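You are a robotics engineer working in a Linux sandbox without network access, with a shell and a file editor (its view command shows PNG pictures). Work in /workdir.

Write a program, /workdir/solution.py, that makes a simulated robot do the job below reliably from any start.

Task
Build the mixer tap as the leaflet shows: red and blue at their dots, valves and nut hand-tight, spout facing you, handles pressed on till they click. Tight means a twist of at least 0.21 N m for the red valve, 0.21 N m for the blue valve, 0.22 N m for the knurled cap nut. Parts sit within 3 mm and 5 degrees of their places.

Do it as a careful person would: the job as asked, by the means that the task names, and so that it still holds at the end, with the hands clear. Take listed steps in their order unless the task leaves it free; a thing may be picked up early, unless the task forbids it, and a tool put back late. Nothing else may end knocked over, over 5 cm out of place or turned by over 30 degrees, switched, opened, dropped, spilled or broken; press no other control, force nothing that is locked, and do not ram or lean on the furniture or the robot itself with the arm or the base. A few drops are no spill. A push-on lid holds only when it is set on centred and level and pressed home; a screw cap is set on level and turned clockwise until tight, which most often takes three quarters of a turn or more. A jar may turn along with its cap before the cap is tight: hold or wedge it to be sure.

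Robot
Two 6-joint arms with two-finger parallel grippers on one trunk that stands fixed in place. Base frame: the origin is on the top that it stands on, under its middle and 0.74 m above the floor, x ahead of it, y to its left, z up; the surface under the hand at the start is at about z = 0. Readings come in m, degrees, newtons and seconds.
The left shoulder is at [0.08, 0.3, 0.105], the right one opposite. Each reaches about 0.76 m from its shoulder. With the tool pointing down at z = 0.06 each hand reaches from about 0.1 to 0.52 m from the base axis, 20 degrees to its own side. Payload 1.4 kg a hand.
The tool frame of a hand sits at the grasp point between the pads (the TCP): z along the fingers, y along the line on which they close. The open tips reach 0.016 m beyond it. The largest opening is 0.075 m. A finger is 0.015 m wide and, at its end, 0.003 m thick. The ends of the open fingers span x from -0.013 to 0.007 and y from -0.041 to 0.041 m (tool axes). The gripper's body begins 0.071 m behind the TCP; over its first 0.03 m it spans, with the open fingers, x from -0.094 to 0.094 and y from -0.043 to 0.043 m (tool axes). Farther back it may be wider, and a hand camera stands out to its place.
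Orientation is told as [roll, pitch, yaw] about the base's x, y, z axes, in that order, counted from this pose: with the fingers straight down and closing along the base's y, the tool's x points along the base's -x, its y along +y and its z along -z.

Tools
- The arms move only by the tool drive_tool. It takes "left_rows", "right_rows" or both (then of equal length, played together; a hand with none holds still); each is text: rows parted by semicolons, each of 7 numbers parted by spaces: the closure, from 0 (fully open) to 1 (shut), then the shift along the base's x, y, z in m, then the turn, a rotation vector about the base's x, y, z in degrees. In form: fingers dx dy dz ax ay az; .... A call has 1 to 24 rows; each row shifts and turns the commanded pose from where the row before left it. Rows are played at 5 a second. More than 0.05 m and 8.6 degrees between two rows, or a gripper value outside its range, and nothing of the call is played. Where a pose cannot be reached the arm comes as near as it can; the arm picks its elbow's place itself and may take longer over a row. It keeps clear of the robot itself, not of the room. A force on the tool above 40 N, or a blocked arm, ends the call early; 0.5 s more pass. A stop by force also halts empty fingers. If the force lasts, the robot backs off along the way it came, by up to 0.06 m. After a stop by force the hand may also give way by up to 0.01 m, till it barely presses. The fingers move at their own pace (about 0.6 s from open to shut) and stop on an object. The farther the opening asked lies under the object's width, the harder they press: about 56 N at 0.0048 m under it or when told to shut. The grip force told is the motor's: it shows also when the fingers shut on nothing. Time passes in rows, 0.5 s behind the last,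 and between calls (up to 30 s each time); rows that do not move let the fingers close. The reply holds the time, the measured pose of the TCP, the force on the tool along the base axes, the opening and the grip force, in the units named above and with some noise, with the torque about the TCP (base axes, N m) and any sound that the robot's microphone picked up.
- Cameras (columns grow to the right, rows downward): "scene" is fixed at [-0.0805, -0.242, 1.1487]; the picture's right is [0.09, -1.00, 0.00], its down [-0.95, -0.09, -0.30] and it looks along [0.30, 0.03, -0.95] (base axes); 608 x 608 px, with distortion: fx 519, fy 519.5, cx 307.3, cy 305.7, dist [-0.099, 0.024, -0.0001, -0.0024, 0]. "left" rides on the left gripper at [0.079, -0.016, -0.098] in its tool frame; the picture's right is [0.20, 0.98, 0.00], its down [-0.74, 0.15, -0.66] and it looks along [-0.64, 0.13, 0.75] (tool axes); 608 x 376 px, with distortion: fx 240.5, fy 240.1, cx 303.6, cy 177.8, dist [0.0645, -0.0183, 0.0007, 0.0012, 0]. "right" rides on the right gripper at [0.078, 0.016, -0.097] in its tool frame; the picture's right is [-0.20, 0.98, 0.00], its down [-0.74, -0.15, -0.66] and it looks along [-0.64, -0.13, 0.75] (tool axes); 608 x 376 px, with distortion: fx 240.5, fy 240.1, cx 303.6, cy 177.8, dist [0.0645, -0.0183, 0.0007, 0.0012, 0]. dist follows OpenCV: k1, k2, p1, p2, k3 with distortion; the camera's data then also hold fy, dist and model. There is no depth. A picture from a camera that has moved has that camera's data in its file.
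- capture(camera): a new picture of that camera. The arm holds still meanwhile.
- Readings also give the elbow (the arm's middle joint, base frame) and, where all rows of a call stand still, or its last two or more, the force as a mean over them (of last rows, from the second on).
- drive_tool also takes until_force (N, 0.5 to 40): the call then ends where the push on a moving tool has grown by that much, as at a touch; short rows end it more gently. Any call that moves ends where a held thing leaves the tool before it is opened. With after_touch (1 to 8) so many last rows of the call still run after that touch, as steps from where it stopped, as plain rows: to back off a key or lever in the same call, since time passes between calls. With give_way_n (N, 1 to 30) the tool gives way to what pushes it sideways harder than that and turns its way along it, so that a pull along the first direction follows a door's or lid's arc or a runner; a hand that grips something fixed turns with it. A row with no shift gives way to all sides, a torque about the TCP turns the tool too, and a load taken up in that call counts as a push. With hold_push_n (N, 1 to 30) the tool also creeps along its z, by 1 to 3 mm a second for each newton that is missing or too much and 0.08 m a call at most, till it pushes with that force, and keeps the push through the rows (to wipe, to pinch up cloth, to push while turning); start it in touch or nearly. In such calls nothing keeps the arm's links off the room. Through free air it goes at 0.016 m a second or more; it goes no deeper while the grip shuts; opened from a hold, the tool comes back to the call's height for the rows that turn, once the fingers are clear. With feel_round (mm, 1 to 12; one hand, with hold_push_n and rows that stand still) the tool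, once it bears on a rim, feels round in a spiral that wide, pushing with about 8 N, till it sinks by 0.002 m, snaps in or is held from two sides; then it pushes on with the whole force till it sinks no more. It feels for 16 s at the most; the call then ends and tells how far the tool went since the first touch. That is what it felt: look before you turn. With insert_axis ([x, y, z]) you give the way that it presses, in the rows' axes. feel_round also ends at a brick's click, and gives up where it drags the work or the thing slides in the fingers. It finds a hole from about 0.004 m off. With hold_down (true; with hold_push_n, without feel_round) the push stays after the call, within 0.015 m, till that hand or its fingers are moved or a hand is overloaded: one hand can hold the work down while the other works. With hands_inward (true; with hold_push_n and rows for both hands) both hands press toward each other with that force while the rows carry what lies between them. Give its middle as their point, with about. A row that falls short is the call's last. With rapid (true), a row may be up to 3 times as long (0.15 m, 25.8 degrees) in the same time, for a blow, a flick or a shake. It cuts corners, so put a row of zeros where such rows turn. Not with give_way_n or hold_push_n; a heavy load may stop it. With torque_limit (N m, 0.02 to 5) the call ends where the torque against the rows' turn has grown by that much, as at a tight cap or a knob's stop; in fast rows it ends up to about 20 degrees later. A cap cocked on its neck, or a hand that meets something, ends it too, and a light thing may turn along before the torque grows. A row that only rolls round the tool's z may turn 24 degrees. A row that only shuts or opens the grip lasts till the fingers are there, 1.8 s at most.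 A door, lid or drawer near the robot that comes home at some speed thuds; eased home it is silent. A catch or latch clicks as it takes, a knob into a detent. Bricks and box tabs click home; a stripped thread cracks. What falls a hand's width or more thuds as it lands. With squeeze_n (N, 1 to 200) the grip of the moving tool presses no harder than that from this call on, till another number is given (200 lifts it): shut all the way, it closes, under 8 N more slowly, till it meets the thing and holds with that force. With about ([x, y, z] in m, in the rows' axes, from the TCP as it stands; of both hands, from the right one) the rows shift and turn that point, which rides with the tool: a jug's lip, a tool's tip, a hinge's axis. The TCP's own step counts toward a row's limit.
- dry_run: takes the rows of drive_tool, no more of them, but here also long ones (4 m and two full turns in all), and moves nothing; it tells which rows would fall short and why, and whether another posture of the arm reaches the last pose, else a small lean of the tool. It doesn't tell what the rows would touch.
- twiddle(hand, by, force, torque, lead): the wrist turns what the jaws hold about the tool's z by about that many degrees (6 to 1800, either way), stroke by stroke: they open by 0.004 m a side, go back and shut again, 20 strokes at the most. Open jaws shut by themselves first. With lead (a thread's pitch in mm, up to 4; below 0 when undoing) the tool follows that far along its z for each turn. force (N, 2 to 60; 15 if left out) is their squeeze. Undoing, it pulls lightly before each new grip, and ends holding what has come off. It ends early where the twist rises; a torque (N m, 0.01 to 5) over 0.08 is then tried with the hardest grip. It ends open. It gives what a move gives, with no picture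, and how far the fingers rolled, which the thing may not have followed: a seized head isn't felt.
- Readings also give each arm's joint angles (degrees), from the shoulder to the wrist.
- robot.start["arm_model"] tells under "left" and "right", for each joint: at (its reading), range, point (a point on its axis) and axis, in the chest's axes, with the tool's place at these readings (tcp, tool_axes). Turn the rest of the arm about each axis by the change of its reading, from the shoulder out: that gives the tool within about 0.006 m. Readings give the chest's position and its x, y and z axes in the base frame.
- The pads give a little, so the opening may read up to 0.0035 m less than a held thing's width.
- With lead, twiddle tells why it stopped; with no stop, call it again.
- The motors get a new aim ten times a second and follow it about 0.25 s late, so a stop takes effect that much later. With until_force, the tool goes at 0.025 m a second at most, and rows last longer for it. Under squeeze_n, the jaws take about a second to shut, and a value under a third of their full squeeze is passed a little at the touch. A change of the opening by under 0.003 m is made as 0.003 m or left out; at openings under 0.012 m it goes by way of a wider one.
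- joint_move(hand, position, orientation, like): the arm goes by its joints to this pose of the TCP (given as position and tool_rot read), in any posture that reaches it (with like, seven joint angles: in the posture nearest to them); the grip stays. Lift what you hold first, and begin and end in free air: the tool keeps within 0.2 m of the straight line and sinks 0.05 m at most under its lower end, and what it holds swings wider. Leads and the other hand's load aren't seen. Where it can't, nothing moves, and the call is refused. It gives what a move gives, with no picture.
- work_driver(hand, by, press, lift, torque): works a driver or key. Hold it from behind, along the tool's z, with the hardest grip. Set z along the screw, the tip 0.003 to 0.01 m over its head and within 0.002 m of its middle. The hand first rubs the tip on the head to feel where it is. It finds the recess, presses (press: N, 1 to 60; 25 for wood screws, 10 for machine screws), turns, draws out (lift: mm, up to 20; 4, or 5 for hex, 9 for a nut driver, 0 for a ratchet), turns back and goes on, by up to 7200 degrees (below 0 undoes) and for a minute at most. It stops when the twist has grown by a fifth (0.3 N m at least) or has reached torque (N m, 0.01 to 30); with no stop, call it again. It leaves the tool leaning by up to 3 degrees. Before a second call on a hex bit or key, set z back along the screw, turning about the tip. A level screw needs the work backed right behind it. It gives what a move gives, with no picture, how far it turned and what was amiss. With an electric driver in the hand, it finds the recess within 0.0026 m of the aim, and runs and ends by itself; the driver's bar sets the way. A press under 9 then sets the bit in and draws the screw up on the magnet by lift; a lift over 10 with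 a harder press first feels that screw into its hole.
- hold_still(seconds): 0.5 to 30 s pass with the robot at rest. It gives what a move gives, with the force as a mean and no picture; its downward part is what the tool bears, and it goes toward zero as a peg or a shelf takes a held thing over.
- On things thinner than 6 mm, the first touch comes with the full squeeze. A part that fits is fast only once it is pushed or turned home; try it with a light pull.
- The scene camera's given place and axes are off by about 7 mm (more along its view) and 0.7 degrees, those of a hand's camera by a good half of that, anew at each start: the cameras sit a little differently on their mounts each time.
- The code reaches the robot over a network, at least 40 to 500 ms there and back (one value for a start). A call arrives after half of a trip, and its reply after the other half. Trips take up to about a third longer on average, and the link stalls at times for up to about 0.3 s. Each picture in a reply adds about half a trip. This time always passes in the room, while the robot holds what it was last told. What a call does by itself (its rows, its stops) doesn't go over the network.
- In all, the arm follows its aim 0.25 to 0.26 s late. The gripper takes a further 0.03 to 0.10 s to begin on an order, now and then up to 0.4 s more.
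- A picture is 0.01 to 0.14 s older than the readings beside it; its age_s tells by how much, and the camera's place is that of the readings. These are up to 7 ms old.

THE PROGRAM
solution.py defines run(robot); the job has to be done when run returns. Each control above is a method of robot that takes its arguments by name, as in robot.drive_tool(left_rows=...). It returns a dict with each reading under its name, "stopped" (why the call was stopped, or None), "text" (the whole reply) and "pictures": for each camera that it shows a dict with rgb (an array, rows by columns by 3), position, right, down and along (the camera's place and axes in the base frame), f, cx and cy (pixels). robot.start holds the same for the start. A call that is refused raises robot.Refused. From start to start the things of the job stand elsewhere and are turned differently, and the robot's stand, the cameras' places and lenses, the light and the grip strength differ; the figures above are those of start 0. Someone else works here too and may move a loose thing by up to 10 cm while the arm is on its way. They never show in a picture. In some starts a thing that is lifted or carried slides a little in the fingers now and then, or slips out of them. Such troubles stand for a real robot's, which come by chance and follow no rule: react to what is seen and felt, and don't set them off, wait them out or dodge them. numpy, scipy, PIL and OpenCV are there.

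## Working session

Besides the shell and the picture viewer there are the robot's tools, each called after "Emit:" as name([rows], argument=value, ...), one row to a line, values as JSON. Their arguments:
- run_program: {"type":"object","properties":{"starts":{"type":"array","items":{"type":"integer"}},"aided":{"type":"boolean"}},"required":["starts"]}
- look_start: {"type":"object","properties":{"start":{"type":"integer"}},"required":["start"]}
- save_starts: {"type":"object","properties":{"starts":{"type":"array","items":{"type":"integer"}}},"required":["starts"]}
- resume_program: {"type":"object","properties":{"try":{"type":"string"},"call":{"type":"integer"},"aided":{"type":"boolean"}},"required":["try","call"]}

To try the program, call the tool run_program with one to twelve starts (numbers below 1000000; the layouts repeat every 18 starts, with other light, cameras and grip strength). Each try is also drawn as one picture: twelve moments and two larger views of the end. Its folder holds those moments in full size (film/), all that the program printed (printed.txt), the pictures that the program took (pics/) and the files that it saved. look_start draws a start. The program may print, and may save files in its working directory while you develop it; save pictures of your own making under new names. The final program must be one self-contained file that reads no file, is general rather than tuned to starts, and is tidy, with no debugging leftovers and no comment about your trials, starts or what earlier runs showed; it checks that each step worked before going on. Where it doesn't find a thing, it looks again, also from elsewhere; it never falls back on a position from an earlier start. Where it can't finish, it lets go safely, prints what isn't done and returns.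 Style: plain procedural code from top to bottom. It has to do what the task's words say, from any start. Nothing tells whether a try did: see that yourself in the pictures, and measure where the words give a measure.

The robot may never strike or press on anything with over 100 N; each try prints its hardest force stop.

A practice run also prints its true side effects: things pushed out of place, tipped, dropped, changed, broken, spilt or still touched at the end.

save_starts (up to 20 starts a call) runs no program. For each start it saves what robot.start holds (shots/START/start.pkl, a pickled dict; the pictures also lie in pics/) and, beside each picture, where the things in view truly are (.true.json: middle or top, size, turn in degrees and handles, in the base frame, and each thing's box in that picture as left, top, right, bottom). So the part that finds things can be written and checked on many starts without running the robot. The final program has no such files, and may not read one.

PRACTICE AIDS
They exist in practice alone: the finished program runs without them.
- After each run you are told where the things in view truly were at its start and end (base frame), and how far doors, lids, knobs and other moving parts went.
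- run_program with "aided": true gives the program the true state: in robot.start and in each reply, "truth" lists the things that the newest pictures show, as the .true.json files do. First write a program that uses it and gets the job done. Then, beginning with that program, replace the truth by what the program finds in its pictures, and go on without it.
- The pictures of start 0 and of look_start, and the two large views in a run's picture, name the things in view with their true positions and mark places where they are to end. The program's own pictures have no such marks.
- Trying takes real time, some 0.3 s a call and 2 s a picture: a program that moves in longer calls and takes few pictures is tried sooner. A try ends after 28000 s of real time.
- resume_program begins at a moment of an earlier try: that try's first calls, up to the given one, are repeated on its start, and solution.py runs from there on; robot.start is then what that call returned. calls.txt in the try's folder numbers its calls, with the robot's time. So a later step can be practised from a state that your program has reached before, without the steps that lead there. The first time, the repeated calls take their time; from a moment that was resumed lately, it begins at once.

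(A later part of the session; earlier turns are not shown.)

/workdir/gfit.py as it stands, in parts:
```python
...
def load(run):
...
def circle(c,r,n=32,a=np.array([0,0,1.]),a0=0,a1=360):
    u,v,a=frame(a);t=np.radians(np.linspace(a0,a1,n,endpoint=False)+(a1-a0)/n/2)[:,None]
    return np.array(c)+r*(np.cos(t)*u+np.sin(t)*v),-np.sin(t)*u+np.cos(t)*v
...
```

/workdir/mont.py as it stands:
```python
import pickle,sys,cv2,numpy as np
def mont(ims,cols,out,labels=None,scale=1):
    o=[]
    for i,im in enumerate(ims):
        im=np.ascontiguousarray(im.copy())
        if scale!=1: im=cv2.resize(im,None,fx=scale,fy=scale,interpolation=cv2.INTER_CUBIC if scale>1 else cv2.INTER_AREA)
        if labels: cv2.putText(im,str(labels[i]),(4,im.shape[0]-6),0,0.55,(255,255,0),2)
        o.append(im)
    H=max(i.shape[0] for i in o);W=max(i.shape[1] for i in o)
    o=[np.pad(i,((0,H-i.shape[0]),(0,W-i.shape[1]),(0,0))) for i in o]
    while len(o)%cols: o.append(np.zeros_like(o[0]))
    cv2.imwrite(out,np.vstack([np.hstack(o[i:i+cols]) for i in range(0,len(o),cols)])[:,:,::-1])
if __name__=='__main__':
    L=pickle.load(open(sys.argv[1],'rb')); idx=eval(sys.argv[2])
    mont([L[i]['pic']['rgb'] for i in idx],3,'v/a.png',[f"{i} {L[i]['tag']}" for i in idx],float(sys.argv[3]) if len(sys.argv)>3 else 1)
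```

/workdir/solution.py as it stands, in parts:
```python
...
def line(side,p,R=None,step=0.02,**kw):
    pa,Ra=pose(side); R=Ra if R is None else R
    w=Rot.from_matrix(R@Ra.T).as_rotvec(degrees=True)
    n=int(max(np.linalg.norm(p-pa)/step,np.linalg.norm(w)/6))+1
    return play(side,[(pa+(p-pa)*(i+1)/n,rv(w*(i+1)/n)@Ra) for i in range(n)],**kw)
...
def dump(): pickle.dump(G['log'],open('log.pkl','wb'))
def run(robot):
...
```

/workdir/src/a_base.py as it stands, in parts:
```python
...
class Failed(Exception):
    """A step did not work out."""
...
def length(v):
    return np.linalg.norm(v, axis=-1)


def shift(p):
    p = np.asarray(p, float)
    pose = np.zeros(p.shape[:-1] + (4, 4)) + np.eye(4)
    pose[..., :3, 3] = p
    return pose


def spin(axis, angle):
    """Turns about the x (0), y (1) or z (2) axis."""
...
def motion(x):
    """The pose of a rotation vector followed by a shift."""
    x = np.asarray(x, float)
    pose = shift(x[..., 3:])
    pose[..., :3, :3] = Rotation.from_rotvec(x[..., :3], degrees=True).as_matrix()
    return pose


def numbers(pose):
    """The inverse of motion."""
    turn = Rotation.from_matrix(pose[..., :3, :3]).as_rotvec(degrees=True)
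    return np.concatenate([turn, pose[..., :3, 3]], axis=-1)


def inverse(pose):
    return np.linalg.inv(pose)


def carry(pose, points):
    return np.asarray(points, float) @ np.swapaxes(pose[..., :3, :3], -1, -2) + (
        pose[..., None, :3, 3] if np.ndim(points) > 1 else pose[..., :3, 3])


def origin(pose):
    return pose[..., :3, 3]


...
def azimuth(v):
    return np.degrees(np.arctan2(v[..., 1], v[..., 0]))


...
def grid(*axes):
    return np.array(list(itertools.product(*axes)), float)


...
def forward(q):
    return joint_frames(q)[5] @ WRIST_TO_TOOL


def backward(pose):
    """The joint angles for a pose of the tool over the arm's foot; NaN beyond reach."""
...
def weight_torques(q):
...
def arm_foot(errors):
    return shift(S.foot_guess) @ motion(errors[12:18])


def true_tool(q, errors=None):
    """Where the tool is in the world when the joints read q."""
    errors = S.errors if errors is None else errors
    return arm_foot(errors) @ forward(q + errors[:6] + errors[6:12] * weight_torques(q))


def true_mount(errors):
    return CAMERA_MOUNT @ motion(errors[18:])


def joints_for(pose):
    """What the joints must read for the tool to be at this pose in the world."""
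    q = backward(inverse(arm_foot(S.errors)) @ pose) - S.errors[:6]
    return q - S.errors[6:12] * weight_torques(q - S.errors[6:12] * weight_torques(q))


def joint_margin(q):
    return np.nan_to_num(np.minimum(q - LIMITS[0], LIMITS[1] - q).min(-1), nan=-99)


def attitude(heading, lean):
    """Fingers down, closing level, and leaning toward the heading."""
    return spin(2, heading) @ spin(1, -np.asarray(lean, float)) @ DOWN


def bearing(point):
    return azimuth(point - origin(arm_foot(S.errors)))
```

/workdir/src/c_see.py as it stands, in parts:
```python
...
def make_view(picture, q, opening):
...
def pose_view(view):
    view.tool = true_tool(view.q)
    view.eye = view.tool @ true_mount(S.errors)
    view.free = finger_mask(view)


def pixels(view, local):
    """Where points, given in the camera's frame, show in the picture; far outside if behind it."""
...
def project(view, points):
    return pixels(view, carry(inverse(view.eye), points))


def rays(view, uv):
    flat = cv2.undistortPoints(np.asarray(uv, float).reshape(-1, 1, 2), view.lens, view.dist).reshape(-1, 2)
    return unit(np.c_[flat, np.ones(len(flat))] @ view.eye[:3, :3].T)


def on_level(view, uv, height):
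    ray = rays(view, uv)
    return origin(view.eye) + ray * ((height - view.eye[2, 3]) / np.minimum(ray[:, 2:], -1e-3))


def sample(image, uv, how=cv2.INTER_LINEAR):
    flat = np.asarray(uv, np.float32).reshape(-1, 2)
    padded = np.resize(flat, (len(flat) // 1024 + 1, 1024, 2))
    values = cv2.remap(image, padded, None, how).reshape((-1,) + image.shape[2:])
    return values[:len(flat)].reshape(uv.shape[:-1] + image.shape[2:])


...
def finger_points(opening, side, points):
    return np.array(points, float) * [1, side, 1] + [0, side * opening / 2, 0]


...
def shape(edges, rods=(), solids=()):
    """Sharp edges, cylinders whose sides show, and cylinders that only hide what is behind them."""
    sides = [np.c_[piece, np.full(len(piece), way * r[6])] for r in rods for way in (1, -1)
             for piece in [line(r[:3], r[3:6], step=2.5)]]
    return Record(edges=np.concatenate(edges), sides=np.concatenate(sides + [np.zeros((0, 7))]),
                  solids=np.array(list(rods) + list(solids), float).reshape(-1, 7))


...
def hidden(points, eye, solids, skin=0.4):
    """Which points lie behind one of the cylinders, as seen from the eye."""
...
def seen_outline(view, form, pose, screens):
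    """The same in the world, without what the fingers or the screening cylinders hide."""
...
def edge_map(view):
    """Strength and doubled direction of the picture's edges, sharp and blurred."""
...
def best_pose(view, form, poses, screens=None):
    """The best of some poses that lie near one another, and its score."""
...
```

```bash
cd /workdir
cat > src/b_move.py <<'E'
# ---------------------------------------------------------------- room to move

FINGER_TIP = 15.0
FINGER_BACK = [[5.5, 0.1, 14.6], [6.3, 2.5, 14.7], [6.3, 7.5, -12.6], [6.3, 13.9, -28.2], [6.3, 22.6, -48.9],
               [6.3, 26, -56], [6.3, 27, -75]]
FINGER_PAD = [[5.5, 0.1, 14.6], [-4.5, 0, 14.5], [-17.4, 0.1, 0.4], [-32.1, 1.1, -15.7], [-46.8, 2.1, -32.2],
              [-80, 2, -70]]
FINGER_BALLS = np.array(
    [[x, out, z, r] for z, out, r, xs in (
        (13.5, 1.5, 2, (-4, 0, 4)), (8, 2, 2.5, (-9, -2, 4)), (1, 2.5, 3, (-14, -5, 4)),
        (-9, 3.5, 4.5, (-21, -9, 3)), (-23, 6, 7, (-31, -16, 0)), (-41, 10, 11, (-46, -25, -4)),
        (-60, 12, 14, (-74, -50, -27, -6))) for x in xs])
HAND_BALLS = np.array(
    [[x, y, -88, 20] for x in (-76, -44, -10) for y in (-28, 0, 28)]
    + [[-44, 0, -125, 34], [-44, 0, -166, 46], [20, 12, -110, 8], [50, 16, -110, 8], [84, 16, -107, 20]])
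HIGH_JOINTS = backward(shift([280, 0, 270]) @ attitude(0, 35))


def block(centre, half, top, rounding=0.0, yaw=0.0):
    """An upright obstacle with a rounded rectangle for its footprint."""
    return [centre[0], centre[1], np.cos(np.radians(yaw)), np.sin(np.radians(yaw)),
            half[0] - rounding, half[1] - rounding, rounding, top]


def pillar(centre, radius, top):
    return block(centre, (radius, radius), top, radius)


def distances(points, blocks):
    """The distance from each point to the nearest obstacle."""
    cx, cy, cos, sin, hx, hy, rounding, top = np.array(blocks, np.float32).T
    points = points.astype(np.float32)
    x, y = points[..., 0, None] - cx, points[..., 1, None] - cy
    a, b = abs(x * cos + y * sin) - hx, abs(y * cos - x * sin) - hy
    side = np.hypot(np.maximum(a, 0), np.maximum(b, 0)) + np.minimum(np.maximum(a, b), 0) - rounding
    above = points[..., 2, None] - top
    return (np.hypot(np.maximum(side, 0), np.maximum(above, 0)) + np.minimum(np.maximum(side, above), 0)).min(-1)


def hand_balls(opening):
    fingers = [FINGER_BALLS * [1, side, 1, 1] + [0, side * opening / 2, 0, 0] for side in (1, -1)]
    return np.concatenate(fingers + [HAND_BALLS])


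def clearance(poses, balls, blocks):
    """The least room that the balls, carried by each pose, have."""
    poses = np.reshape(poses, (-1, 4, 4))
    pieces = [(distances(carry(poses[i:i + 200], balls[:, :3]), blocks) - balls[:, 3]).min(-1)
              for i in range(0, len(poses), 200)]
    return np.concatenate(pieces + [np.zeros(0)])


# ---------------------------------------------------------------- moving

def take_reading(reply):
    S.reading = reply
    pose = shift(np.array(reply["right_position"]) * 1000)
    pose[:3, :3] = Rotation.from_euler("xyz", reply["right_tool_rot"], degrees=True).as_matrix()
    told = np.delete(reply["right_joint angles"], 2)
    finer = backward(inverse(ARM_FOOT) @ pose @ DOWN)
    S.q = finer if np.all(abs(finer - told) < 1) else told
    S.opening = reply["right_opening"] * 1000


def tool():
    return true_tool(S.q)


def row_texts(path, closure):
    poses = forward(np.array(path))
    turns = numbers(poses[1:] @ inverse(poses[:-1]))[:, :3]
    steps = np.diff(origin(poses), axis=0) / 1000
    return ["%.4f %.6f %.6f %.6f %.4f %.4f %.4f" % (closure, *step, *turn) for step, turn in zip(steps, turns)]


def play(path, **options):
    """Shifts the arm's aim along a path of joint angles; tells whether it went to the end."""
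    rows = row_texts(path, S.closure)
    for i in range(0, len(rows), 24):
        take_reading(S.robot.drive_tool(right_rows=";".join(rows[i:i + 24]), **options))
        if S.reading["stopped"] or "out of reach" in S.reading["text"]:
            note("stopped", S.reading["stopped"], [l for l in S.reading["text"].split("\n") if "reach" in l])  #D
            return False
    return True


def joint_line(a, b, step=28.0):
    ends = forward(np.array([a, b]))
    turn = length(numbers(ends[1] @ inverse(ends[0]))[:3])
    count = int(max(length(origin(ends[1]) - origin(ends[0])) / step, turn / 6.5, abs(b - a).max() / 6.5)) + 1
    while True:
        path = a + (b - a) * np.linspace(0, 1, count + 1)[:, None]
        poses = forward(path)
        turns = length(numbers(poses[1:] @ inverse(poses[:-1]))[:, :3])
        if turns.max() < 8 and length(np.diff(origin(poses), axis=0)).max() < 1.5 * step:
            return path
        count += 1


def raised(q, share):
    return q + share * (HIGH_JOINTS - q) * [0, 1, 1, 1, 1, 0]


def route(start, goal, balls, blocks, margin=18.0):
    """A path of joint angles that rises just as far as it must to keep clear of things."""
    best, best_room = None, -np.inf
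    for a, b in sorted(itertools.product((0, 0.2, 0.4, 0.7, 1), repeat=2), key=sum):
        corners = [start] + [raised(start, a)] * (a > 0) + [raised(goal, b)] * (b > 0) + [goal]
        fine = true_tool(np.concatenate([joint_line(p, q, 10) for p, q in zip(corners, corners[1:])]))
        room = clearance(fine, balls, blocks)
        way = np.r_[0, np.cumsum(length(np.diff(origin(fine), axis=0)))]
        need = np.minimum(margin, np.minimum(room[0] + 0.15 * way, room[-1] + 0.15 * (way[-1] - way)) - 2)
        if (room - need).min() > best_room:
            best, best_room = corners, (room - need).min()
        if best_room >= 0:
            break
    if best_room < -margin / 2:
        raise Failed("no clear way for the arm")
    return np.concatenate([joint_line(p, q) for p, q in zip(best, best[1:])])


def travel(goal):
    """Goes through free air to these joint angles."""
    for _ in range(2):
        path = route(S.q, goal, moving_balls(), obstacles())
        if play(np.r_[path, path[-1:], path[-1:]]):
            return
    raise Failed("the arm was stopped on its way")


def set_opening(opening, **options):
    S.closure = float(np.clip(1 - opening / 75, 0, 1))
    play([S.q, S.q], **options)


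def look():
    picture = S.robot.capture(camera="right")["pictures"]["right"]
    view = make_view(picture, S.q, S.opening)
    view.call = S.robot.count  #D
    return view


E
cat > src/d_shapes.py <<'E'
# ---------------------------------------------------------------- the things of the job

PLATE_TOP, SOCKET_TOP, BOSS_TOP, POST_TOP, STUD_TOP = 62.2, 81.4, 85.0, 117.0, 130.0
SOCKETS = {"red": (0.0, 76.0), "blue": (0.0, -76.0)}
DOTS = np.array([[-11, 38.1, PLATE_TOP], [-11, -38.1, PLATE_TOP]])
TAP = shape(
    [rim(r, z, at) for at in SOCKETS.values() for r, z in ((16, SOCKET_TOP), (9.3, BOSS_TOP))]
    + [rim(6.8, PLATE_TOP, dot) for dot in DOTS] + [rim(10.9, POST_TOP), rim(4.9, STUD_TOP)]
    + [line((x, -79, PLATE_TOP), (x, 92, PLATE_TOP)) for x in (-27, 27)]
    + [rim(27, PLATE_TOP, (0, -79), 180, 360), line((-13, 106, PLATE_TOP), (13, 106, PLATE_TOP)),
       rim(14, PLATE_TOP, (13, 92), 0, 90), rim(14, PLATE_TOP, (-13, 92), 90, 180)],
    [rod(16, 65, SOCKET_TOP, at) for at in SOCKETS.values()] + [rod(10.9, 65, POST_TOP), rod(4.9, POST_TOP, STUD_TOP)],
    [rod(10.8, 62, BOSS_TOP, at) for at in SOCKETS.values()])
TAP_SOLIDS = np.r_[TAP.solids, [rod(27, 40, PLATE_TOP, (0, y)) for y in np.linspace(-79, 79, 7)],
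                   [[x, -120, z, x, 120, z, r] for x, z, r in ((0, 25, 30), (-36, 38, 9), (36, 38, 9))],
                   [[-45, y, z, 45, y, z, 10] for y in (-111, 111) for z in (10, 24, 37)]]
ROOM = [block((0, 0), (2000, 2000), 0),
        block((0, 0), (45, 120), 46), block((0, 0), (12, 140), 4), block((0, 0), (27, 106), PLATE_TOP, 14),
        pillar((0, 0), 11, POST_TOP), pillar((0, 0), 5, STUD_TOP),
        *[pillar(at, 16, BOSS_TOP) for at in SOCKETS.values()],
        *[block((500, 20), (315 - 0.57 * low, 225), low + 40) for low in range(0, 280, 40)],
        block((0, -850), (2000, 500), 900),
        block((0, 830), (2000, 500), 55), block((0, 900), (2000, 500), 120)]


def moving_balls():
    return hand_balls(S.opening)


def obstacles():
    base = origin(arm_foot(S.errors)) - origin(ARM_FOOT)
    return ROOM + [pillar(base, 55, 900), block((0, 0), (2000, 2000), 85)]


E
cat > src/e_calib.py <<'E'
# ---------------------------------------------------------------- finding the tap, and the arm's errors

def colour_mask(view, colour):
    r, g, b = np.moveaxis(cv2.GaussianBlur(view.rgb, (0, 0), 0.8).astype(np.float32), 2, 0)
    if colour == "red":
        return (r > 2.0 * g + 8) & (r > 1.9 * b + 8) & (g < 1.6 * b + 15) & (view.free > 0)
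    return (b > 1.7 * r + 10) & (b > 1.3 * g + 5) & (view.free > 0)


def blobs(mask, least=12):
    """The middle and the area in pixels of each patch of a mask."""
    _, _, stats, middles = cv2.connectedComponentsWithStats(mask.astype(np.uint8))
    keep = np.flatnonzero(stats[1:, 4] >= least) + 1
    return middles[keep], stats[keep, 4]


def patch_radius(view, uv, area, point):
    """The radius of a level disc at the point that would fill this many pixels."""
    corners = project(view, point + np.eye(3)) - project(view, point)
    return np.sqrt(area / np.pi / max(abs(np.linalg.det(corners[:2, :2])), 1e-6))


def tap_poses(view, red_ray, blue_ray):
    """Poses of the tap, a little tilted in all ways, that put its dots on these rays."""
    tilts = motion(np.c_[grid(np.arange(-8, 8.1, 1), np.arange(-8, 8.1, 1)), np.zeros((289, 4))])
    red, blue = (ray / -(tilts[:, :3, 2] @ ray)[:, None] for ray in (red_ray, blue_ray))
    scale = length(DOTS[0] - DOTS[1]) / length(red - blue)[:, None]
    poses = tilts @ spin(2, azimuth(np.einsum("nji,nj->ni", tilts[:, :3, :3], red - blue)) - 90)
    poses[:, :3, 3] = origin(view.eye) + red * scale - carry(poses, DOTS[0])
    return poses


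def find_tap(view):
    """Fits the tap where a red and a blue dot show at the right distance from each other."""
    dots = {}
    for colour in ("red", "blue"):
        dots[colour] = []
        for uv, area in zip(*blobs(colour_mask(view, colour))):
            point = on_level(view, uv, PLATE_TOP)[0]
            if 4 < patch_radius(view, uv, area, point) < 10:
                dots[colour].append((point, rays(view, uv)[0]))
    best = None
    for (red, red_ray), (blue, blue_ray) in itertools.product(dots["red"], dots["blue"]):
        if 55 < length(red - blue) < 105:
            pose, _ = best_pose(view, TAP, tap_poses(view, red_ray, blue_ray))
            found = fit([view], TAP, pose, [3, 3, 3, 5, 5, 5])
            note("tap", found.match, found.count, numbers(found.pose))  #D
            if found.match > 0.5 and found.count > 120 and (best is None or found.match > best.match):
                best = found
    return best


def camera_slopes(q, errors):
    """The camera's poses, and how the world seems to move in them as each error grows."""
    eye = true_tool(q, errors) @ true_mount(errors)
    others = [true_tool(q, e) @ true_mount(e) for e in errors + 1e-3 * np.diag(ERROR_SPREAD)]
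    return eye, np.stack([numbers(other @ inverse(eye)) for other in others], axis=-1) / 1e-3


def add_sighting(view, found):
    """Keeps where the camera stood by the tap's outline, and how surely."""
    to_pivot = shift(origin(found.pose) - found.x[3:])
    lever = np.stack([numbers(inverse(to_pivot) @ motion(x) @ to_pivot) for x in 1e-3 * np.eye(6)], 1) / 1e-3
    covariance = np.linalg.inv(lever.T @ found.information @ lever + 1e-3 * np.eye(6))
    covariance += np.diag([0.05, 0.05, 0.05, 0.25, 0.25, 0.25]) ** 2
    S.sightings.append((view.q, inverse(found.pose) @ view.eye, np.linalg.inv(np.linalg.cholesky(covariance))))


def solve_errors():
    """The arm's errors that best explain all sightings of the tap; returns their covariance."""
    q, eyes, weights = (np.array(column) for column in zip(*S.sightings))
    for _ in range(5):
        eye, slopes = camera_slopes(q, S.errors)
        misses = (weights @ numbers(eyes @ inverse(eye))[..., None])[..., 0]
        trust = 1 / np.sqrt(1 + (length(misses) / max(4, 2 * np.median(length(misses)))) ** 2)
        rows = np.r_[(weights @ slopes * trust[:, None, None]).reshape(-1, 24), S.error_weights]
        wanted = np.r_[(misses * trust[:, None]).ravel(), S.error_weights @ ((S.error_prior - S.errors) / ERROR_SPREAD)]
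        S.errors = S.errors + ERROR_SPREAD * np.linalg.lstsq(rows, wanted, rcond=None)[0]
    note("misses", length(misses), "\n errors", S.errors)  #D
    return np.linalg.inv(rows.T @ rows)


def measure_mount(views):
    """Finds how the camera sits on its mount from the outline of the open fingers."""
    still = Record(**vars(views[0]))
    still.image = np.median([view.image for view in views], axis=0).astype(np.float32)
    still.free, still.edges, still.eye = np.ones_like(still.free), None, np.eye(4)
    form = shape([line(*finger_points(still.opening, side, points), step=1.5)
                  for side in (1, -1) for points in (FINGER_BACK[:5], FINGER_PAD[:5])])
    still.edges = cv2.GaussianBlur(edge_map(still), (0, 0), 1.5)
    offsets = grid(np.arange(-8, 8.1, 0.8), np.arange(-8, 8.1, 0.8), np.arange(-15, 15.1, 1.5))
    nominal = inverse(CAMERA_MOUNT)
    pose, _ = best_pose(still, form, shift(offsets) @ nominal)
    found = fit([still], form, pose, ERROR_SPREAD[18:], pivot=np.eye(4), prior=nominal)
    note("mount", found.match, found.count, -found.x)  #D
    if found.match < 0.5:
        return False
    S.error_prior[18:] = numbers(inverse(motion(found.x)))
    scaled = found.information / 4 * np.outer(ERROR_SPREAD[18:], ERROR_SPREAD[18:])
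    S.error_weights[18:, 18:] = np.linalg.cholesky(scaled + np.eye(6)).T
    return True


def lookouts():
    """Joint angles, high over the table, from which the hand may take a picture."""
    azimuths, out, height, lean, bank, roll = grid(
        np.arange(-90, 91, 15), (100, 160, 220, 280, 340, 400, 460), (150, 190, 230), (-8, 3, 14, 25, 36),
        (-14, 0, 14), (-100, -50, 0, 50, 100)).T
    poses = spin(2, azimuths) @ shift(np.c_[out, 0 * out, height]) @ spin(1, -lean) @ spin(0, bank) @ spin(2, roll) @ DOWN
    poses = shift(origin(arm_foot(S.errors))) @ poses
    q = joints_for(poses)
    keep = (joint_margin(q) > 6) & ((bank == 0) | (np.arange(len(q)) % 7 == 0))
    q, poses = q[keep], poses[keep]
    return q[clearance(poses, hand_balls(75)[::2], obstacles()) > 25]


def in_sight(q, points, view):
    """Which points the camera would see past the fingers from each of these joint angles, and from how far."""
    eyes = true_tool(q) @ true_mount(S.errors)
    local = carry(inverse(eyes), points)
    free = cv2.erode(view.free, np.ones((21, 21), np.uint8), borderValue=0)
    return sample(free, pixels(view, local), cv2.INTER_NEAREST) > 0, length(local), eyes


def raise_hands():
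    """Lifts both hands clear of everything; the left one then stays out of the way."""
    rows = {}
    for side, swing in (("left", 15), ("right", 0)):
        start = np.delete(S.reading[side + "_joint angles"], 2)
        begin = forward(start)
        poses = [shift(origin(begin) + [out, 0, up]) @ attitude(start[0], lean)
                 for out, up, lean in ((0, 14, 1), (2, 30, 6), (4, 50, 13), (0, 72, 20), (-15, 95, 25), (-40, 110, 27))]
        path = [start, *backward(np.array(poses))]
        path += [path[-1] + [swing * share, 0, 0, 0, 0, 0] for share in (0.33, 0.67, 1, 1)]
        rows[side + "_rows"] = ";".join(row_texts(path, 0))
    take_reading(S.robot.drive_tool(**rows))
    if S.reading["stopped"]:
        raise Failed("the hands could not be raised")


def first_sight_of_tap():
    for out, height, lean, swing in [(*place, swing) for place in ((190, 205, 17), (270, 205, 18))
                                     for swing in (15, -8, 38)]:
        goal = backward(spin(2, swing) @ shift([out, 0, height]) @ attitude(0, lean))
        path = joint_line(S.q, goal)
        play(np.r_[path, path[-1:], path[-1:]])
        view = look()
        found = find_tap(view)
        if found:
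            add_sighting(view, found)
            S.foot_guess = S.foot_guess - origin(found.pose) * [1, 1, 0]
            return view
    raise Failed("the tap was not found")


def calibrate():
    """Finds the tap and looks at it from many postures to learn where the hand truly is."""
    S.foot_guess, S.errors, S.sightings = origin(ARM_FOOT), np.zeros(24), []
    S.error_prior, S.error_weights = np.zeros(24), np.eye(24)
    views = [first_sight_of_tap()]
    covariance = solve_errors()
    q = lookouts()
    marks = np.r_[DOTS, [[x, y, PLATE_TOP] for x in (-27, 27) for y in (-100, -40, 40, 100)],
                  [[0, 76, BOSS_TOP], [0, -76, BOSS_TOP], [0, 0, STUD_TOP]]]
    seen, distance, eyes = in_sight(q, marks, views[0])
    clear_dots = np.array([not hidden(DOTS, origin(eye), TAP.solids, -7).any() for eye in eyes])
    steep = (eyes[:, 2, 3] - PLATE_TOP) / distance[:, :2].max(1) > 0.55
    q = q[seen[:, :2].all(1) & (seen.mean(1) > 0.75) & (distance[:, :2].max(1) < 310) & clear_dots & steep]
    slopes = camera_slopes(q, S.errors)[1] / np.array([0.1, 0.1, 0.1, 0.4, 0.4, 0.4])[:, None]
    note("calibration views", len(q))  #D
    while len(S.sightings) < 12 and len(views) < 24 and len(q):
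        gain = np.linalg.slogdet(np.eye(6) + slopes @ covariance @ np.swapaxes(slopes, 1, 2))[1]
        strain = abs(q - S.q).max(1)
        best = np.argmax(gain - strain * (0.4 if len(S.sightings) < 2 else 0.012) - 99 * (strain < 15))
        travel(q[best])
        q, slopes = np.delete(q, best, 0), np.delete(slopes, best, 0)
        views.append(look())
        found = find_tap(views[-1])
        if found:
            add_sighting(views[-1], found)
            covariance = solve_errors()
        if len(views) == 5 and measure_mount(views):
            covariance = solve_errors()
    if len(S.sightings) < 7 or not measure_mount(views):
        raise Failed("the hand's camera could not be calibrated")
    solve_errors()
    for view in views:
        pose_view(view)
    return views


E
cat > dev_head.py <<'E'
# ---- development harness
import pickle,time,traceback,os,io,base64,zlib
np.set_printoptions(precision=2,suppress=True,linewidth=220)
LOG=io.StringIO()
def note(*a):
    print('[%d]'%getattr(getattr(S,'robot',None),'count',0),*[round(float(x),2) if isinstance(x,(float,np.floating)) else x for x in a],file=LOG)
class Spy:
    def __init__(s,robot,count=0): s._r=robot;s.count=count;s.start=robot.start;s.Refused=robot.Refused;s.log=[];s.truth=robot.start.get('truth')
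    def __getattr__(s,name):
        def f(**kw):
            r=getattr(s._r,name)(**kw);s.count+=1
            if r.get('truth'): s.truth=r['truth']
            l={k:v for k,v in r.items() if k!='pictures'};l['pictures']={k:{a:b for a,b in c.items() if a!='rgb'} for k,c in (r.get('pictures') or {}).items()}
            s.log.append(dict(n=s.count,name=name,kw=kw,reply=l,errors=getattr(S,'errors',None),foot=getattr(S,'foot_guess',None)));return r
        return f
def checkpoint(name):
    d={k:v for k,v in vars(S).items() if k!='robot'}
    d['reading']={k:v for k,v in d['reading'].items() if k!='pictures'}
    pickle.dump((S.robot.count,d),open('cp_%s.pkl'%name,'wb'));note('checkpoint',name)
def dev_run(robot,body,state=None):
    t0=time.time();c0=time.process_time();count=0
    if state: count,d=pickle.loads(zlib.decompress(base64.b64decode(state)));vars(S).update(d)
    spy=Spy(robot,count);S.robot=spy
    try: body(spy)
    except Exception: e=traceback.format_exc();note(e);print(e[-900:])
    finally:
        print('calls',spy.count,'real %.0f cpu %.0f'%(time.time()-t0,time.process_time()-c0))
        pickle.dump(spy.log,open('calls.pkl','wb'));open('log.txt','w').write(LOG.getvalue())
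E
cat > mk.py <<'E'
import sys,glob,base64,zlib
def core(): return ''.join(open(f).read() for f in sorted(glob.glob('/workdir/src/*.py')))
if __name__=='__main__':
    s=core()
    if sys.argv[1]=='final':
        s='\n'.join(l for l in s.split('\n') if not l.rstrip().endswith('#D')).rstrip()+'\n'
    else:
        st=repr(base64.b64encode(zlib.compress(open(sys.argv[2],'rb').read())).decode()) if len(sys.argv)>2 else None
        s+=open('/workdir/dev_head.py').read()+open(sys.argv[1]).read()+f'\ndef run(robot): dev_run(robot,body,{st})\n'
    compile(s,'solution.py','exec');open('/workdir/solution.py','w').write(s)
E
cat > off.py <<'E'
# offline helpers: exec(open('off.py').read())
import mk,sys,json,glob
exec(compile(mk.core()+open('/workdir/dev_head.py').read(),'core','exec'))
from mont import mont
LOG=sys.stdout
def calls(run): return {c['n']:c for c in pickle.load(open(f'/workdir/runs/{run}/calls.pkl','rb'))}
def restore(run,name):
    n,d=pickle.load(open(f'/workdir/runs/{run}/cp_{name}.pkl','rb'));vars(S).update(d);return n
def load_view(run,n,C=None):
    C=C or calls(run);k=n
    while 'right_position' not in C[k]['reply']: k-=1
    take_reading(C[k]['reply']);pic=dict(C[n]['reply']['pictures']['right']);pic['rgb']=cv2.imread(f'/workdir/runs/{run}/pics/{n:03d}_right.png')[:,:,::-1]
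    v=make_view(pic,S.q,S.opening);v.call=n;return v
def shots(C): return [n for n,c in C.items() if c['name']=='capture' and 'right' in c['reply']['pictures']]
def overlay(v,items,ctr=None,half=70,scale=4,gamma=.7,mask=False):
    im=((v.rgb/255.)**gamma*255).astype('uint8')
    if mask: im[v.free==0]//=2
    if ctr is None: o=np.zeros(2)
    else:
        m=np.clip(project(v,np.array(ctr,float)),-200,800).astype(int);o=m-half;im=np.pad(im,((400,600),(400,400),(0,0)))[o[1]+400:o[1]+400+2*half,o[0]+400:o[0]+400+2*half]
    im=cv2.resize(im,None,fx=scale,fy=scale,interpolation=cv2.INTER_CUBIC)
    for k,(form,pose,*scr) in enumerate(items):
        for u in (project(v,seen_outline(v,form,pose,scr[0] if scr else None)[0])-o+.5)*scale-.5: cv2.circle(im,(int(round(u[0])),int(round(u[1]))),1 if scale>1.5 else 0,[(0,255,0),(255,0,255),(0,255,255),(255,255,0)][k%4],-1)
    return im
E
cat > t1.py <<'E'
def body(robot):
    S.closure=0.;take_reading(robot.start)
    raise_hands()
    views=calibrate()
    checkpoint('cal')
    print(S.errors,S.foot_guess)
    # survey
    cells=np.c_[grid(np.arange(-300,281,40),np.arange(-330,331,40)),np.full(15*17,20.)]
    foot=origin(arm_foot(S.errors));r=length(cells-foot)
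    cells=cells[(r>110)&(r<640)&(distances(cells,ROOM[1:])>0)&(cells[:,0]>foot[0]-20)]
    q=lookouts();seen,dist,eyes=in_sight(q,cells,views[0])
    seen&=(dist<380)&((eyes[:,2,3,None]-20)/dist>.6)
    seen&=~np.array([hidden(cells,origin(e),TAP_SOLIDS,-8) for e in eyes])
    need=np.ones(len(cells))*2;chosen=[]
    while len(chosen)<14:
        g=seen@(need**2);b=g.argmax()
        if g[b]<6: break
        chosen.append(q[b]);need=np.maximum(need-seen[b],0);seen[abs(q-q[b]).max(1)<25]=False
    note('survey',len(q),len(cells),len(chosen),(need==2).sum(),(need==1).sum())
    while chosen:
        b=np.argmin([abs(c-S.q).max() for c in chosen]);travel(chosen.pop(b));look()
    checkpoint('sur')
    travel(joints_for(shift([-60,0,160])@attitude(bearing(np.array([-60,0,0])),15)))
    note('wave')
    for d in [1]*5+[-1]*10+[1]*8:
        play([S.q,S.q+.2*d*np.array([1,1,-1,1,1,1])])
    for k in range(3): take_reading(robot.hold_still(seconds=2))
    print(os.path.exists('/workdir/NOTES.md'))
E
python mk.py t1.py && cat > t.py <<'E'
exec(open('off.py').read())
S.errors=np.zeros(24);S.foot_guess=origin(ARM_FOOT)
q=np.array([[26.5,-4.3,97.5,71.8,80,30.1],[0,20,70,50,100,-60]]);print(backward(forward(q)),origin(true_tool(q)),weight_torques(q),HIGH_JOINTS)
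st=pickle.load(open('shots/0/start.pkl','rb'));take_reading(st);print(S.q,st['right_joint angles'])
class R:
    def drive_tool(s,**k): print(k);return st
S.robot=R();raise_hands()
L=pickle.load(open('runs/005_start4/log.pkl','rb'));S.sightings=[];S.error_prior, S.error_weights = np.zeros(24), np.eye(24)
V=[]
for i in range(0,17,2):
    take_reading(L[i]['read']);v=make_view(L[i]['pic'],S.q,S.opening);t=time.time();f=find_tap(v);V.append(v)
    if f:
        add_sighting(v,f)
        if i==0: S.foot_guess=S.foot_guess-origin(f.pose)*[1,1,0]
        solve_errors();print(time.time()-t)
t=time.time();measure_mount(V);print(time.time()-t);solve_errors();t=time.time();print(len(lookouts()),time.time()-t)
E
python t.py
```

```text
[[ 26.5  -4.3  97.5  71.8  80.   30.1]
 [  0.   20.   70.   50.  100.  -60. ]] [[ 280.79 -133.38  178.71]
 [ 546.99 -366.4   221.9 ]] [[ 0.    4.19  4.79  0.32  0.07 -0.  ]
 [ 0.    7.92  5.21  0.8  -0.06  0.  ]] [  0.   -12.74  85.6   72.14  90.     0.  ]
[ 0.37 26.59 73.71 81.69 89.79  0.37] [0.4, 26.7, 0.0, 73.6, 81.8, 89.8, 0.3]
{'left_rows': '0.0000 0.000000 -0.000000 0.014000 -0.2826 -2.3033 0.5008;0.0000 0.002000 -0.000000 0.016000 0.0349 -4.9999 -0.0000;0.0000 0.002000 0.000000 0.020000 0.0489 -6.9998 0.0000;0.0000 -0.004000 -0.000000 0.022000 0.0489 -6.9998 -0.0000;0.0000 -0.015000 0.000000 0.023000 0.0349 -4.9999 0.0000;0.0000 -0.025000 0.000000 0.015000 0.0140 -2.0000 0.0000;0.0000 -0.001422 0.025667 0.000000 0.0000 -0.0000 4.9500;0.0000 -0.003775 0.026214 0.000000 0.0000 -0.0000 5.1000;0.0000 -0.005879 0.025025 0.000000 0.0000 -0.0000 4.9500;0.0000 0.000000 0.000000 0.000000 -0.0000 -0.0000 0.0000', 'right_rows': '0.0000 0.000000 0.000000 0.014000 -0.1755 -3.1018 0.3019;0.0000 0.002000 -0.000000 0.016000 0.0349 -4.9999 -0.0000;0.0000 0.002000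 -0.000000 0.020000 0.0489 -6.9998 -0.0000;0.0000 -0.004000 0.000000 0.022000 0.0489 -6.9998 0.0000;0.0000 -0.015000 -0.000000 0.023000 0.0349 -4.9999 -0.0000;0.0000 -0.025000 0.000000 0.015000 0.0140 -2.0000 0.0000;0.0000 0.000000 0.000000 0.000000 -0.0000 0.0000 0.0000;0.0000 0.000000 0.000000 0.000000 -0.0000 0.0000 0.0000;0.0000 0.000000 0.000000 0.000000 -0.0000 0.0000 0.0000;0.0000 0.000000 0.000000 0.000000 -0.0000 0.0000 0.0000'}
[0] tap 0.96 364 [   0.61    1.51   -1.97  343.58 -150.68   -3.83]
[0] misses [0.03] 
 errors [ 0.   -0.25 -0.23 -0.43  1.15 -0.37  0.   -0.01 -0.02 -0.01 -0.    0.   -0.01 -0.01  1.92 -3.43 -5.78 -0.05 -0.01 -0.01 -0.01 -0.   -0.03  0.03]
0.09553790092468262
[0] tap 0.95 382 [ 0.31 -0.38 -0.1   1.09  1.77  0.31]
[0] tap 0.28 406 [  1.95   3.43 101.7  -50.25 -37.61  -3.44]
[0] tap 0.34 362 [  -8.07    6.94 -153.27    8.16  -84.81  -36.65]
[0] misses [0.98 0.9 ] 
 errors [  0.     0.24  -0.36  -0.15   1.3    0.74  -0.    -0.09  -0.02  -0.01   0.02  -0.    -0.01   0.04   3.17  -0.64 -11.15   0.07  -0.31  -0.1   -0.07  -0.12   0.07  -0.  ]
0.11240124702453613
[0] tap 0.94 361 [-0.01  0.09  0.08  0.05 -0.12  0.7 ]
[0] misses [0.67 1.16 0.72] 
 errors [  0.     0.86  -0.86  -0.55   1.34   1.06  -0.    -0.01  -0.04  -0.02   0.02  -0.    -0.01   0.05   3.48  -4.   -14.65   0.27  -0.36  -0.17  -0.13  -0.1   -0.05  -0.6 ]
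0.08622407913208008
[0] tap 0.92 338 [ 0.06  0.12 -0.05  0.83  0.76  0.45]
[0] misses [1.33 1.59 1.   1.24] 
 errors [  0.    -0.45  -0.11  -0.62   1.15   0.82   0.     0.05   0.05  -0.16  -0.08   0.    -0.06  -0.05   3.19  -0.44 -12.31   0.87  -0.34  -0.19  -0.18   0.74   0.32  -0.08]
0.08622527122497559
[0] tap 0.35 267 [ -4.99 -10.69 114.83 -71.87 -52.1   22.85]
[0] tap 0.91 394 [ 0.72  0.39 -0.39  1.32 -3.17  2.36]
[0] misses [1.75 1.86 1.05 2.4  3.11] 
 errors [-0.   -0.36  0.04 -0.5  -0.11 -2.89  0.   -0.03  0.02 -0.2   0.2   0.   -0.18 -0.04 -0.76 -7.88  2.48 -0.25 -0.38 -0.19 -0.29  2.03  0.87 -0.14]
0.09868049621582031
[0] tap 0.94 362 [ 0.05  0.07 -0.2   0.18 -0.59 -0.07]
[0] misses [2.48 1.48 1.76 2.09 2.93 2.87] 
 errors [-0.   -0.51  0.12 -0.49 -0.06 -2.8   0.   -0.02  0.03 -0.18  0.25  0.   -0.17 -0.03 -0.64 -7.27  2.39 -0.41 -0.37 -0.2  -0.29  2.13  1.06 -0.26]
0.0891425609588623
[0] tap 0.96 357 [-0.18 -0.03  0.05 -0.91  0.23 -0.41]
[0] misses [2.15 1.8  1.32 2.4  2.91 3.28 1.49] 
 errors [-0.    0.33 -0.02 -0.58 -0.22 -2.3  -0.   -0.07  0.   -0.32  0.24 -0.   -0.3  -0.36 -0.2  -6.86 -1.32  0.12 -0.4  -0.21 -0.28  1.8   0.78 -0.36]
0.0893254280090332
[0] tap 0.29 358 [  3.48   0.98  95.85 -50.39 -34.95  -6.09]
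[0] tap 0.96 333 [ 0.24  0.04  0.2  -1.14  1.73  0.05]
[0] misses [1.34 2.34 1.23 2.82 2.77 3.92 2.38 3.15] 
 errors [-0.   -0.41  0.08 -0.21 -0.38 -2.66  0.   -0.01  0.01 -0.17  0.22  0.   -0.32 -0.36 -0.61 -5.54  0.85 -0.65 -0.43 -0.22 -0.31  2.04  0.63  0.52]
0.10142302513122559
[0] mount 1.0 180 [-0.13 -0.01 -0.2   0.76  2.74 -1.35]
0.2530360221862793
[0] misses [1.19 2.77 1.37 3.68 2.59 4.11 2.37 3.59] 
 errors [-0.   -0.37  0.32 -0.46 -0.24 -2.46 -0.   -0.02  0.01 -0.33  0.28 -0.   -0.43 -0.35 -0.46 -5.08  0.96 -1.47 -0.42 -0.04 -0.2   0.91  2.25 -1.37]
2041 0.09969568252563477
```

Emit:
run_program(starts=[0,1,9], aided=true)

```text
start 0: the program ran to its end; ended at 111 s after 78 calls; force stops 0; side effects: none; picture: runs/008_start0/film.png
truly, at the start (base frame, m): black sealing washer middle [0.177, -0.08, 0.021], turned -90.0 degrees; valve shroud middle [0.466, -0.595, 0.023], turned -164.0 degrees; small white ring middle [0.312, -0.079, 0.02], turned -90.0 degrees; large white ring middle [0.377, -0.079, 0.02], turned -90.0 degrees; black sealing washer middle [0.177, -0.144, 0.021], turned -90.0 degrees; valve shroud middle [0.074, -0.463, 0.023], turned -50.0 degrees; small white ring middle [0.312, -0.143, 0.02], turned -90.0 degrees; large white ring middle [0.377, -0.143, 0.02], turned -90.0 degrees; swivel spout middle [0.473, -0.322, 0.045], turned -170.0 degrees; red valve middle [0.323, -0.198, 0.016], turned 157.0 degrees; red-capped handle middle [0.351, -0.595, 0.014], turned -111.0 degrees; blue valve middle [0.256, -0.206, 0.016], turned -8.0 degrees; blue-capped handle middle [0.215, -0.669, 0.014], turned 140.0 degrees; knurled cap nut middle [0.258, -0.518, 0.011], turned 77.0 degrees; juicer stand middle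 [0.348, 0.275, 0.058], turned -90.0 degrees; orange sealing ring middle [0.478, 0.315, 0.02], turned -90.0 degrees
truly, at the end (base frame, m): black sealing washer middle [0.177, -0.08, 0.021], turned -90.0 degrees; valve shroud middle [0.466, -0.595, 0.023], turned -164.0 degrees; small white ring middle [0.312, -0.079, 0.02], turned -90.0 degrees; large white ring middle [0.377, -0.079, 0.02], turned -90.0 degrees; black sealing washer middle [0.177, -0.144, 0.021], turned -90.0 degrees; valve shroud middle [0.074, -0.463, 0.023], turned -50.0 degrees; small white ring middle [0.312, -0.143, 0.02], turned -90.0 degrees; large white ring middle [0.377, -0.143, 0.02], turned -90.0 degrees; swivel spout middle [0.473, -0.322, 0.045], turned -170.0 degrees; red valve middle [0.323, -0.198, 0.016], turned 157.0 degrees; red-capped handle middle [0.351, -0.595, 0.014], turned -111.0 degrees; blue valve middle [0.256, -0.206, 0.016], turned -8.0 degrees; blue-capped handle middle [0.215, -0.669, 0.014], turned 140.0 degrees; knurled cap nut middle [0.258, -0.518, 0.011], turned 77.0 degrees; juicer stand middle [0.348, 0.275, 0.058], turned -90.0 degrees; steel strainer middle [0.238, 0.435, 0.031], turned -90.0 degrees
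[-0.   -0.48 -2.79  1.76 -1.21  2.37 -0.    0.13  0.48  0.01  1.71 -0.    0.   -0.81 -0.48 23.7   1.11 -4.88  0.   -0.29 -0.02 -1.95 -1.93 -8.65] [-305.41   46.52    0.  ]
True
calls 78 real 77 cpu 4

start 1: the program ran to its end; ended at 115 s after 78 calls; force stops 0; side effects: none; picture: runs/008_start1/film.png
truly, at the start (base frame, m): black sealing washer middle [0.201, 0.002, 0.021], turned -89.0 degrees; valve shroud middle [0.447, -0.485, 0.023], turned -67.0 degrees; small white ring middle [0.336, 0.005, 0.02], turned -89.0 degrees; large white ring middle [0.401, 0.007, 0.02], turned -89.0 degrees; black sealing washer middle [0.203, -0.062, 0.021], turned -89.0 degrees; valve shroud middle [0.113, -0.45, 0.023], turned 116.0 degrees; small white ring middle [0.338, -0.059, 0.02], turned -89.0 degrees; large white ring middle [0.403, -0.057, 0.02], turned -89.0 degrees; swivel spout middle [0.442, -0.274, 0.023], turned 69.0 degrees; red valve middle [0.15, -0.027, 0.016], turned -147.0 degrees; red-capped handle middle [0.234, -0.242, 0.014], turned -84.0 degrees; blue valve middle [0.178, -0.112, 0.016], turned -88.0 degrees; blue-capped handle middle [0.351, -0.475, 0.014], turned -10.0 degrees; knurled cap nut middle [0.227, -0.439, 0.011], turned 75.0 degrees; juicer stand middle [0.348, 0.375, 0.058], turned -90.0 degrees; white thrust washer middle [0.478, 0.34, 0.02], turned -90.0 degrees
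truly, at the end (base frame, m): black sealing washer middle [0.201, 0.002, 0.021], turned -89.0 degrees; valve shroud middle [0.447, -0.485, 0.023], turned -67.0 degrees; small white ring middle [0.336, 0.005, 0.02], turned -89.0 degrees; large white ring middle [0.401, 0.007, 0.02], turned -89.0 degrees; black sealing washer middle [0.203, -0.062, 0.021], turned -89.0 degrees; valve shroud middle [0.113, -0.45, 0.023], turned 116.0 degrees; small white ring middle [0.338, -0.059, 0.02], turned -89.0 degrees; large white ring middle [0.403, -0.057, 0.02], turned -89.0 degrees; swivel spout middle [0.442, -0.274, 0.023], turned 69.0 degrees; red valve middle [0.15, -0.027, 0.016], turned -147.0 degrees; red-capped handle middle [0.234, -0.242, 0.014], turned -84.0 degrees; blue valve middle [0.178, -0.112, 0.016], turned -88.0 degrees; blue-capped handle middle [0.351, -0.475, 0.014], turned -10.0 degrees; knurled cap nut middle [0.227, -0.439, 0.011], turned 75.0 degrees; juicer stand middle [0.348, 0.375, 0.058], turned -90.0 degrees; white thrust washer middle [0.478, 0.34, 0.02], turned -90.0 degrees
[-0.    0.   -3.22  5.49 -0.45 -0.56 -0.    0.03  0.57 -0.54  0.9  -0.    0.22 -0.33 -0.01 33.62  3.07 -6.67 -0.26 -0.05  0.17  3.42  1.17  0.67] [-302.59  -54.24    0.  ]
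True
calls 78 real 81 cpu 4

start 9: the program ran to its end; ended at 16 s after 9 calls; force stops 0; side effects: none; picture: runs/008_start9/film.png
truly, at the start (base frame, m): black sealing washer middle [0.214, 0.164, 0.021], turned -88.0 degrees; valve shroud middle [0.176, -0.259, 0.023], turned 141.0 degrees; small white ring middle [0.349, 0.168, 0.02], turned -88.0 degrees; large white ring middle [0.413, 0.17, 0.02], turned -88.0 degrees; black sealing washer middle [0.216, 0.1, 0.021], turned -88.0 degrees; valve shroud middle [0.426, -0.314, 0.023], turned 57.0 degrees; small white ring middle [0.35, 0.104, 0.02], turned -88.0 degrees; large white ring middle [0.415, 0.106, 0.02], turned -88.0 degrees; swivel spout middle [0.418, -0.123, 0.045], turned 177.0 degrees; red valve middle [0.3, 0.12, 0.025], turned 87.0 degrees; red-capped handle middle [0.348, -0.303, 0.014], turned 106.0 degrees; blue valve middle [0.331, 0.059, 0.016], turned -123.0 degrees; blue-capped handle middle [0.251, -0.379, 0.014], turned -167.0 degrees; knurled cap nut middle [0.205, -0.132, 0.011], turned -93.0 degrees; crank middle [0.428, 0.379, 0.039], turned -90.0 degrees; green pusher middle [0.428, 0.245, 0.016], turned -90.0 degrees
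truly, at the end (base frame, m): valve shroud middle [0.176, -0.259, 0.023], turned 141.0 degrees; small white ring middle [0.349, 0.168, 0.02], turned -88.0 degrees; large white ring middle [0.413, 0.17, 0.02], turned -88.0 degrees; black sealing washer middle [0.216, 0.1, 0.021], turned -88.0 degrees; valve shroud middle [0.426, -0.314, 0.023], turned 57.0 degrees; small white ring middle [0.35, 0.104, 0.02], turned -88.0 degrees; large white ring middle [0.415, 0.106, 0.02], turned -88.0 degrees; swivel spout middle [0.418, -0.123, 0.045], turned 177.0 degrees; red-capped handle middle [0.348, -0.303, 0.014], turned 106.0 degrees; blue valve middle [0.331, 0.059, 0.016], turned -123.0 degrees; blue-capped handle middle [0.251, -0.379, 0.014], turned -167.0 degrees; knurled cap nut middle [0.205, -0.132, 0.011], turned -93.0 degrees; crank middle [0.428, 0.379, 0.039], turned -90.0 degrees; clear juice cup middle [0.318, 0.335, 0.026], turned -90.0 degrees; green pulp cup middle [0.318, 0.248, 0.026], turned -90.0 degrees; brown auger middle [0.203, 0.34, 0.048], turned -90.0 degrees
Traceback (most recent call last):
  File "solution.py", line 792, in dev_run
    try: body(spy)
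         ~~~~^^^^^
  File "solution.py", line 800, in body
    views=calibrate()
  File "solution.py", line 752, in calibrate
    travel(q[best])
    ~~~~~~^^^^^^^^^
  File "solution.py", line 309, in travel
    raise Failed("the arm was stopped on its way")
<run_path>.Failed: the arm was stopped on its way

calls 9 real 12 cpu 1
```

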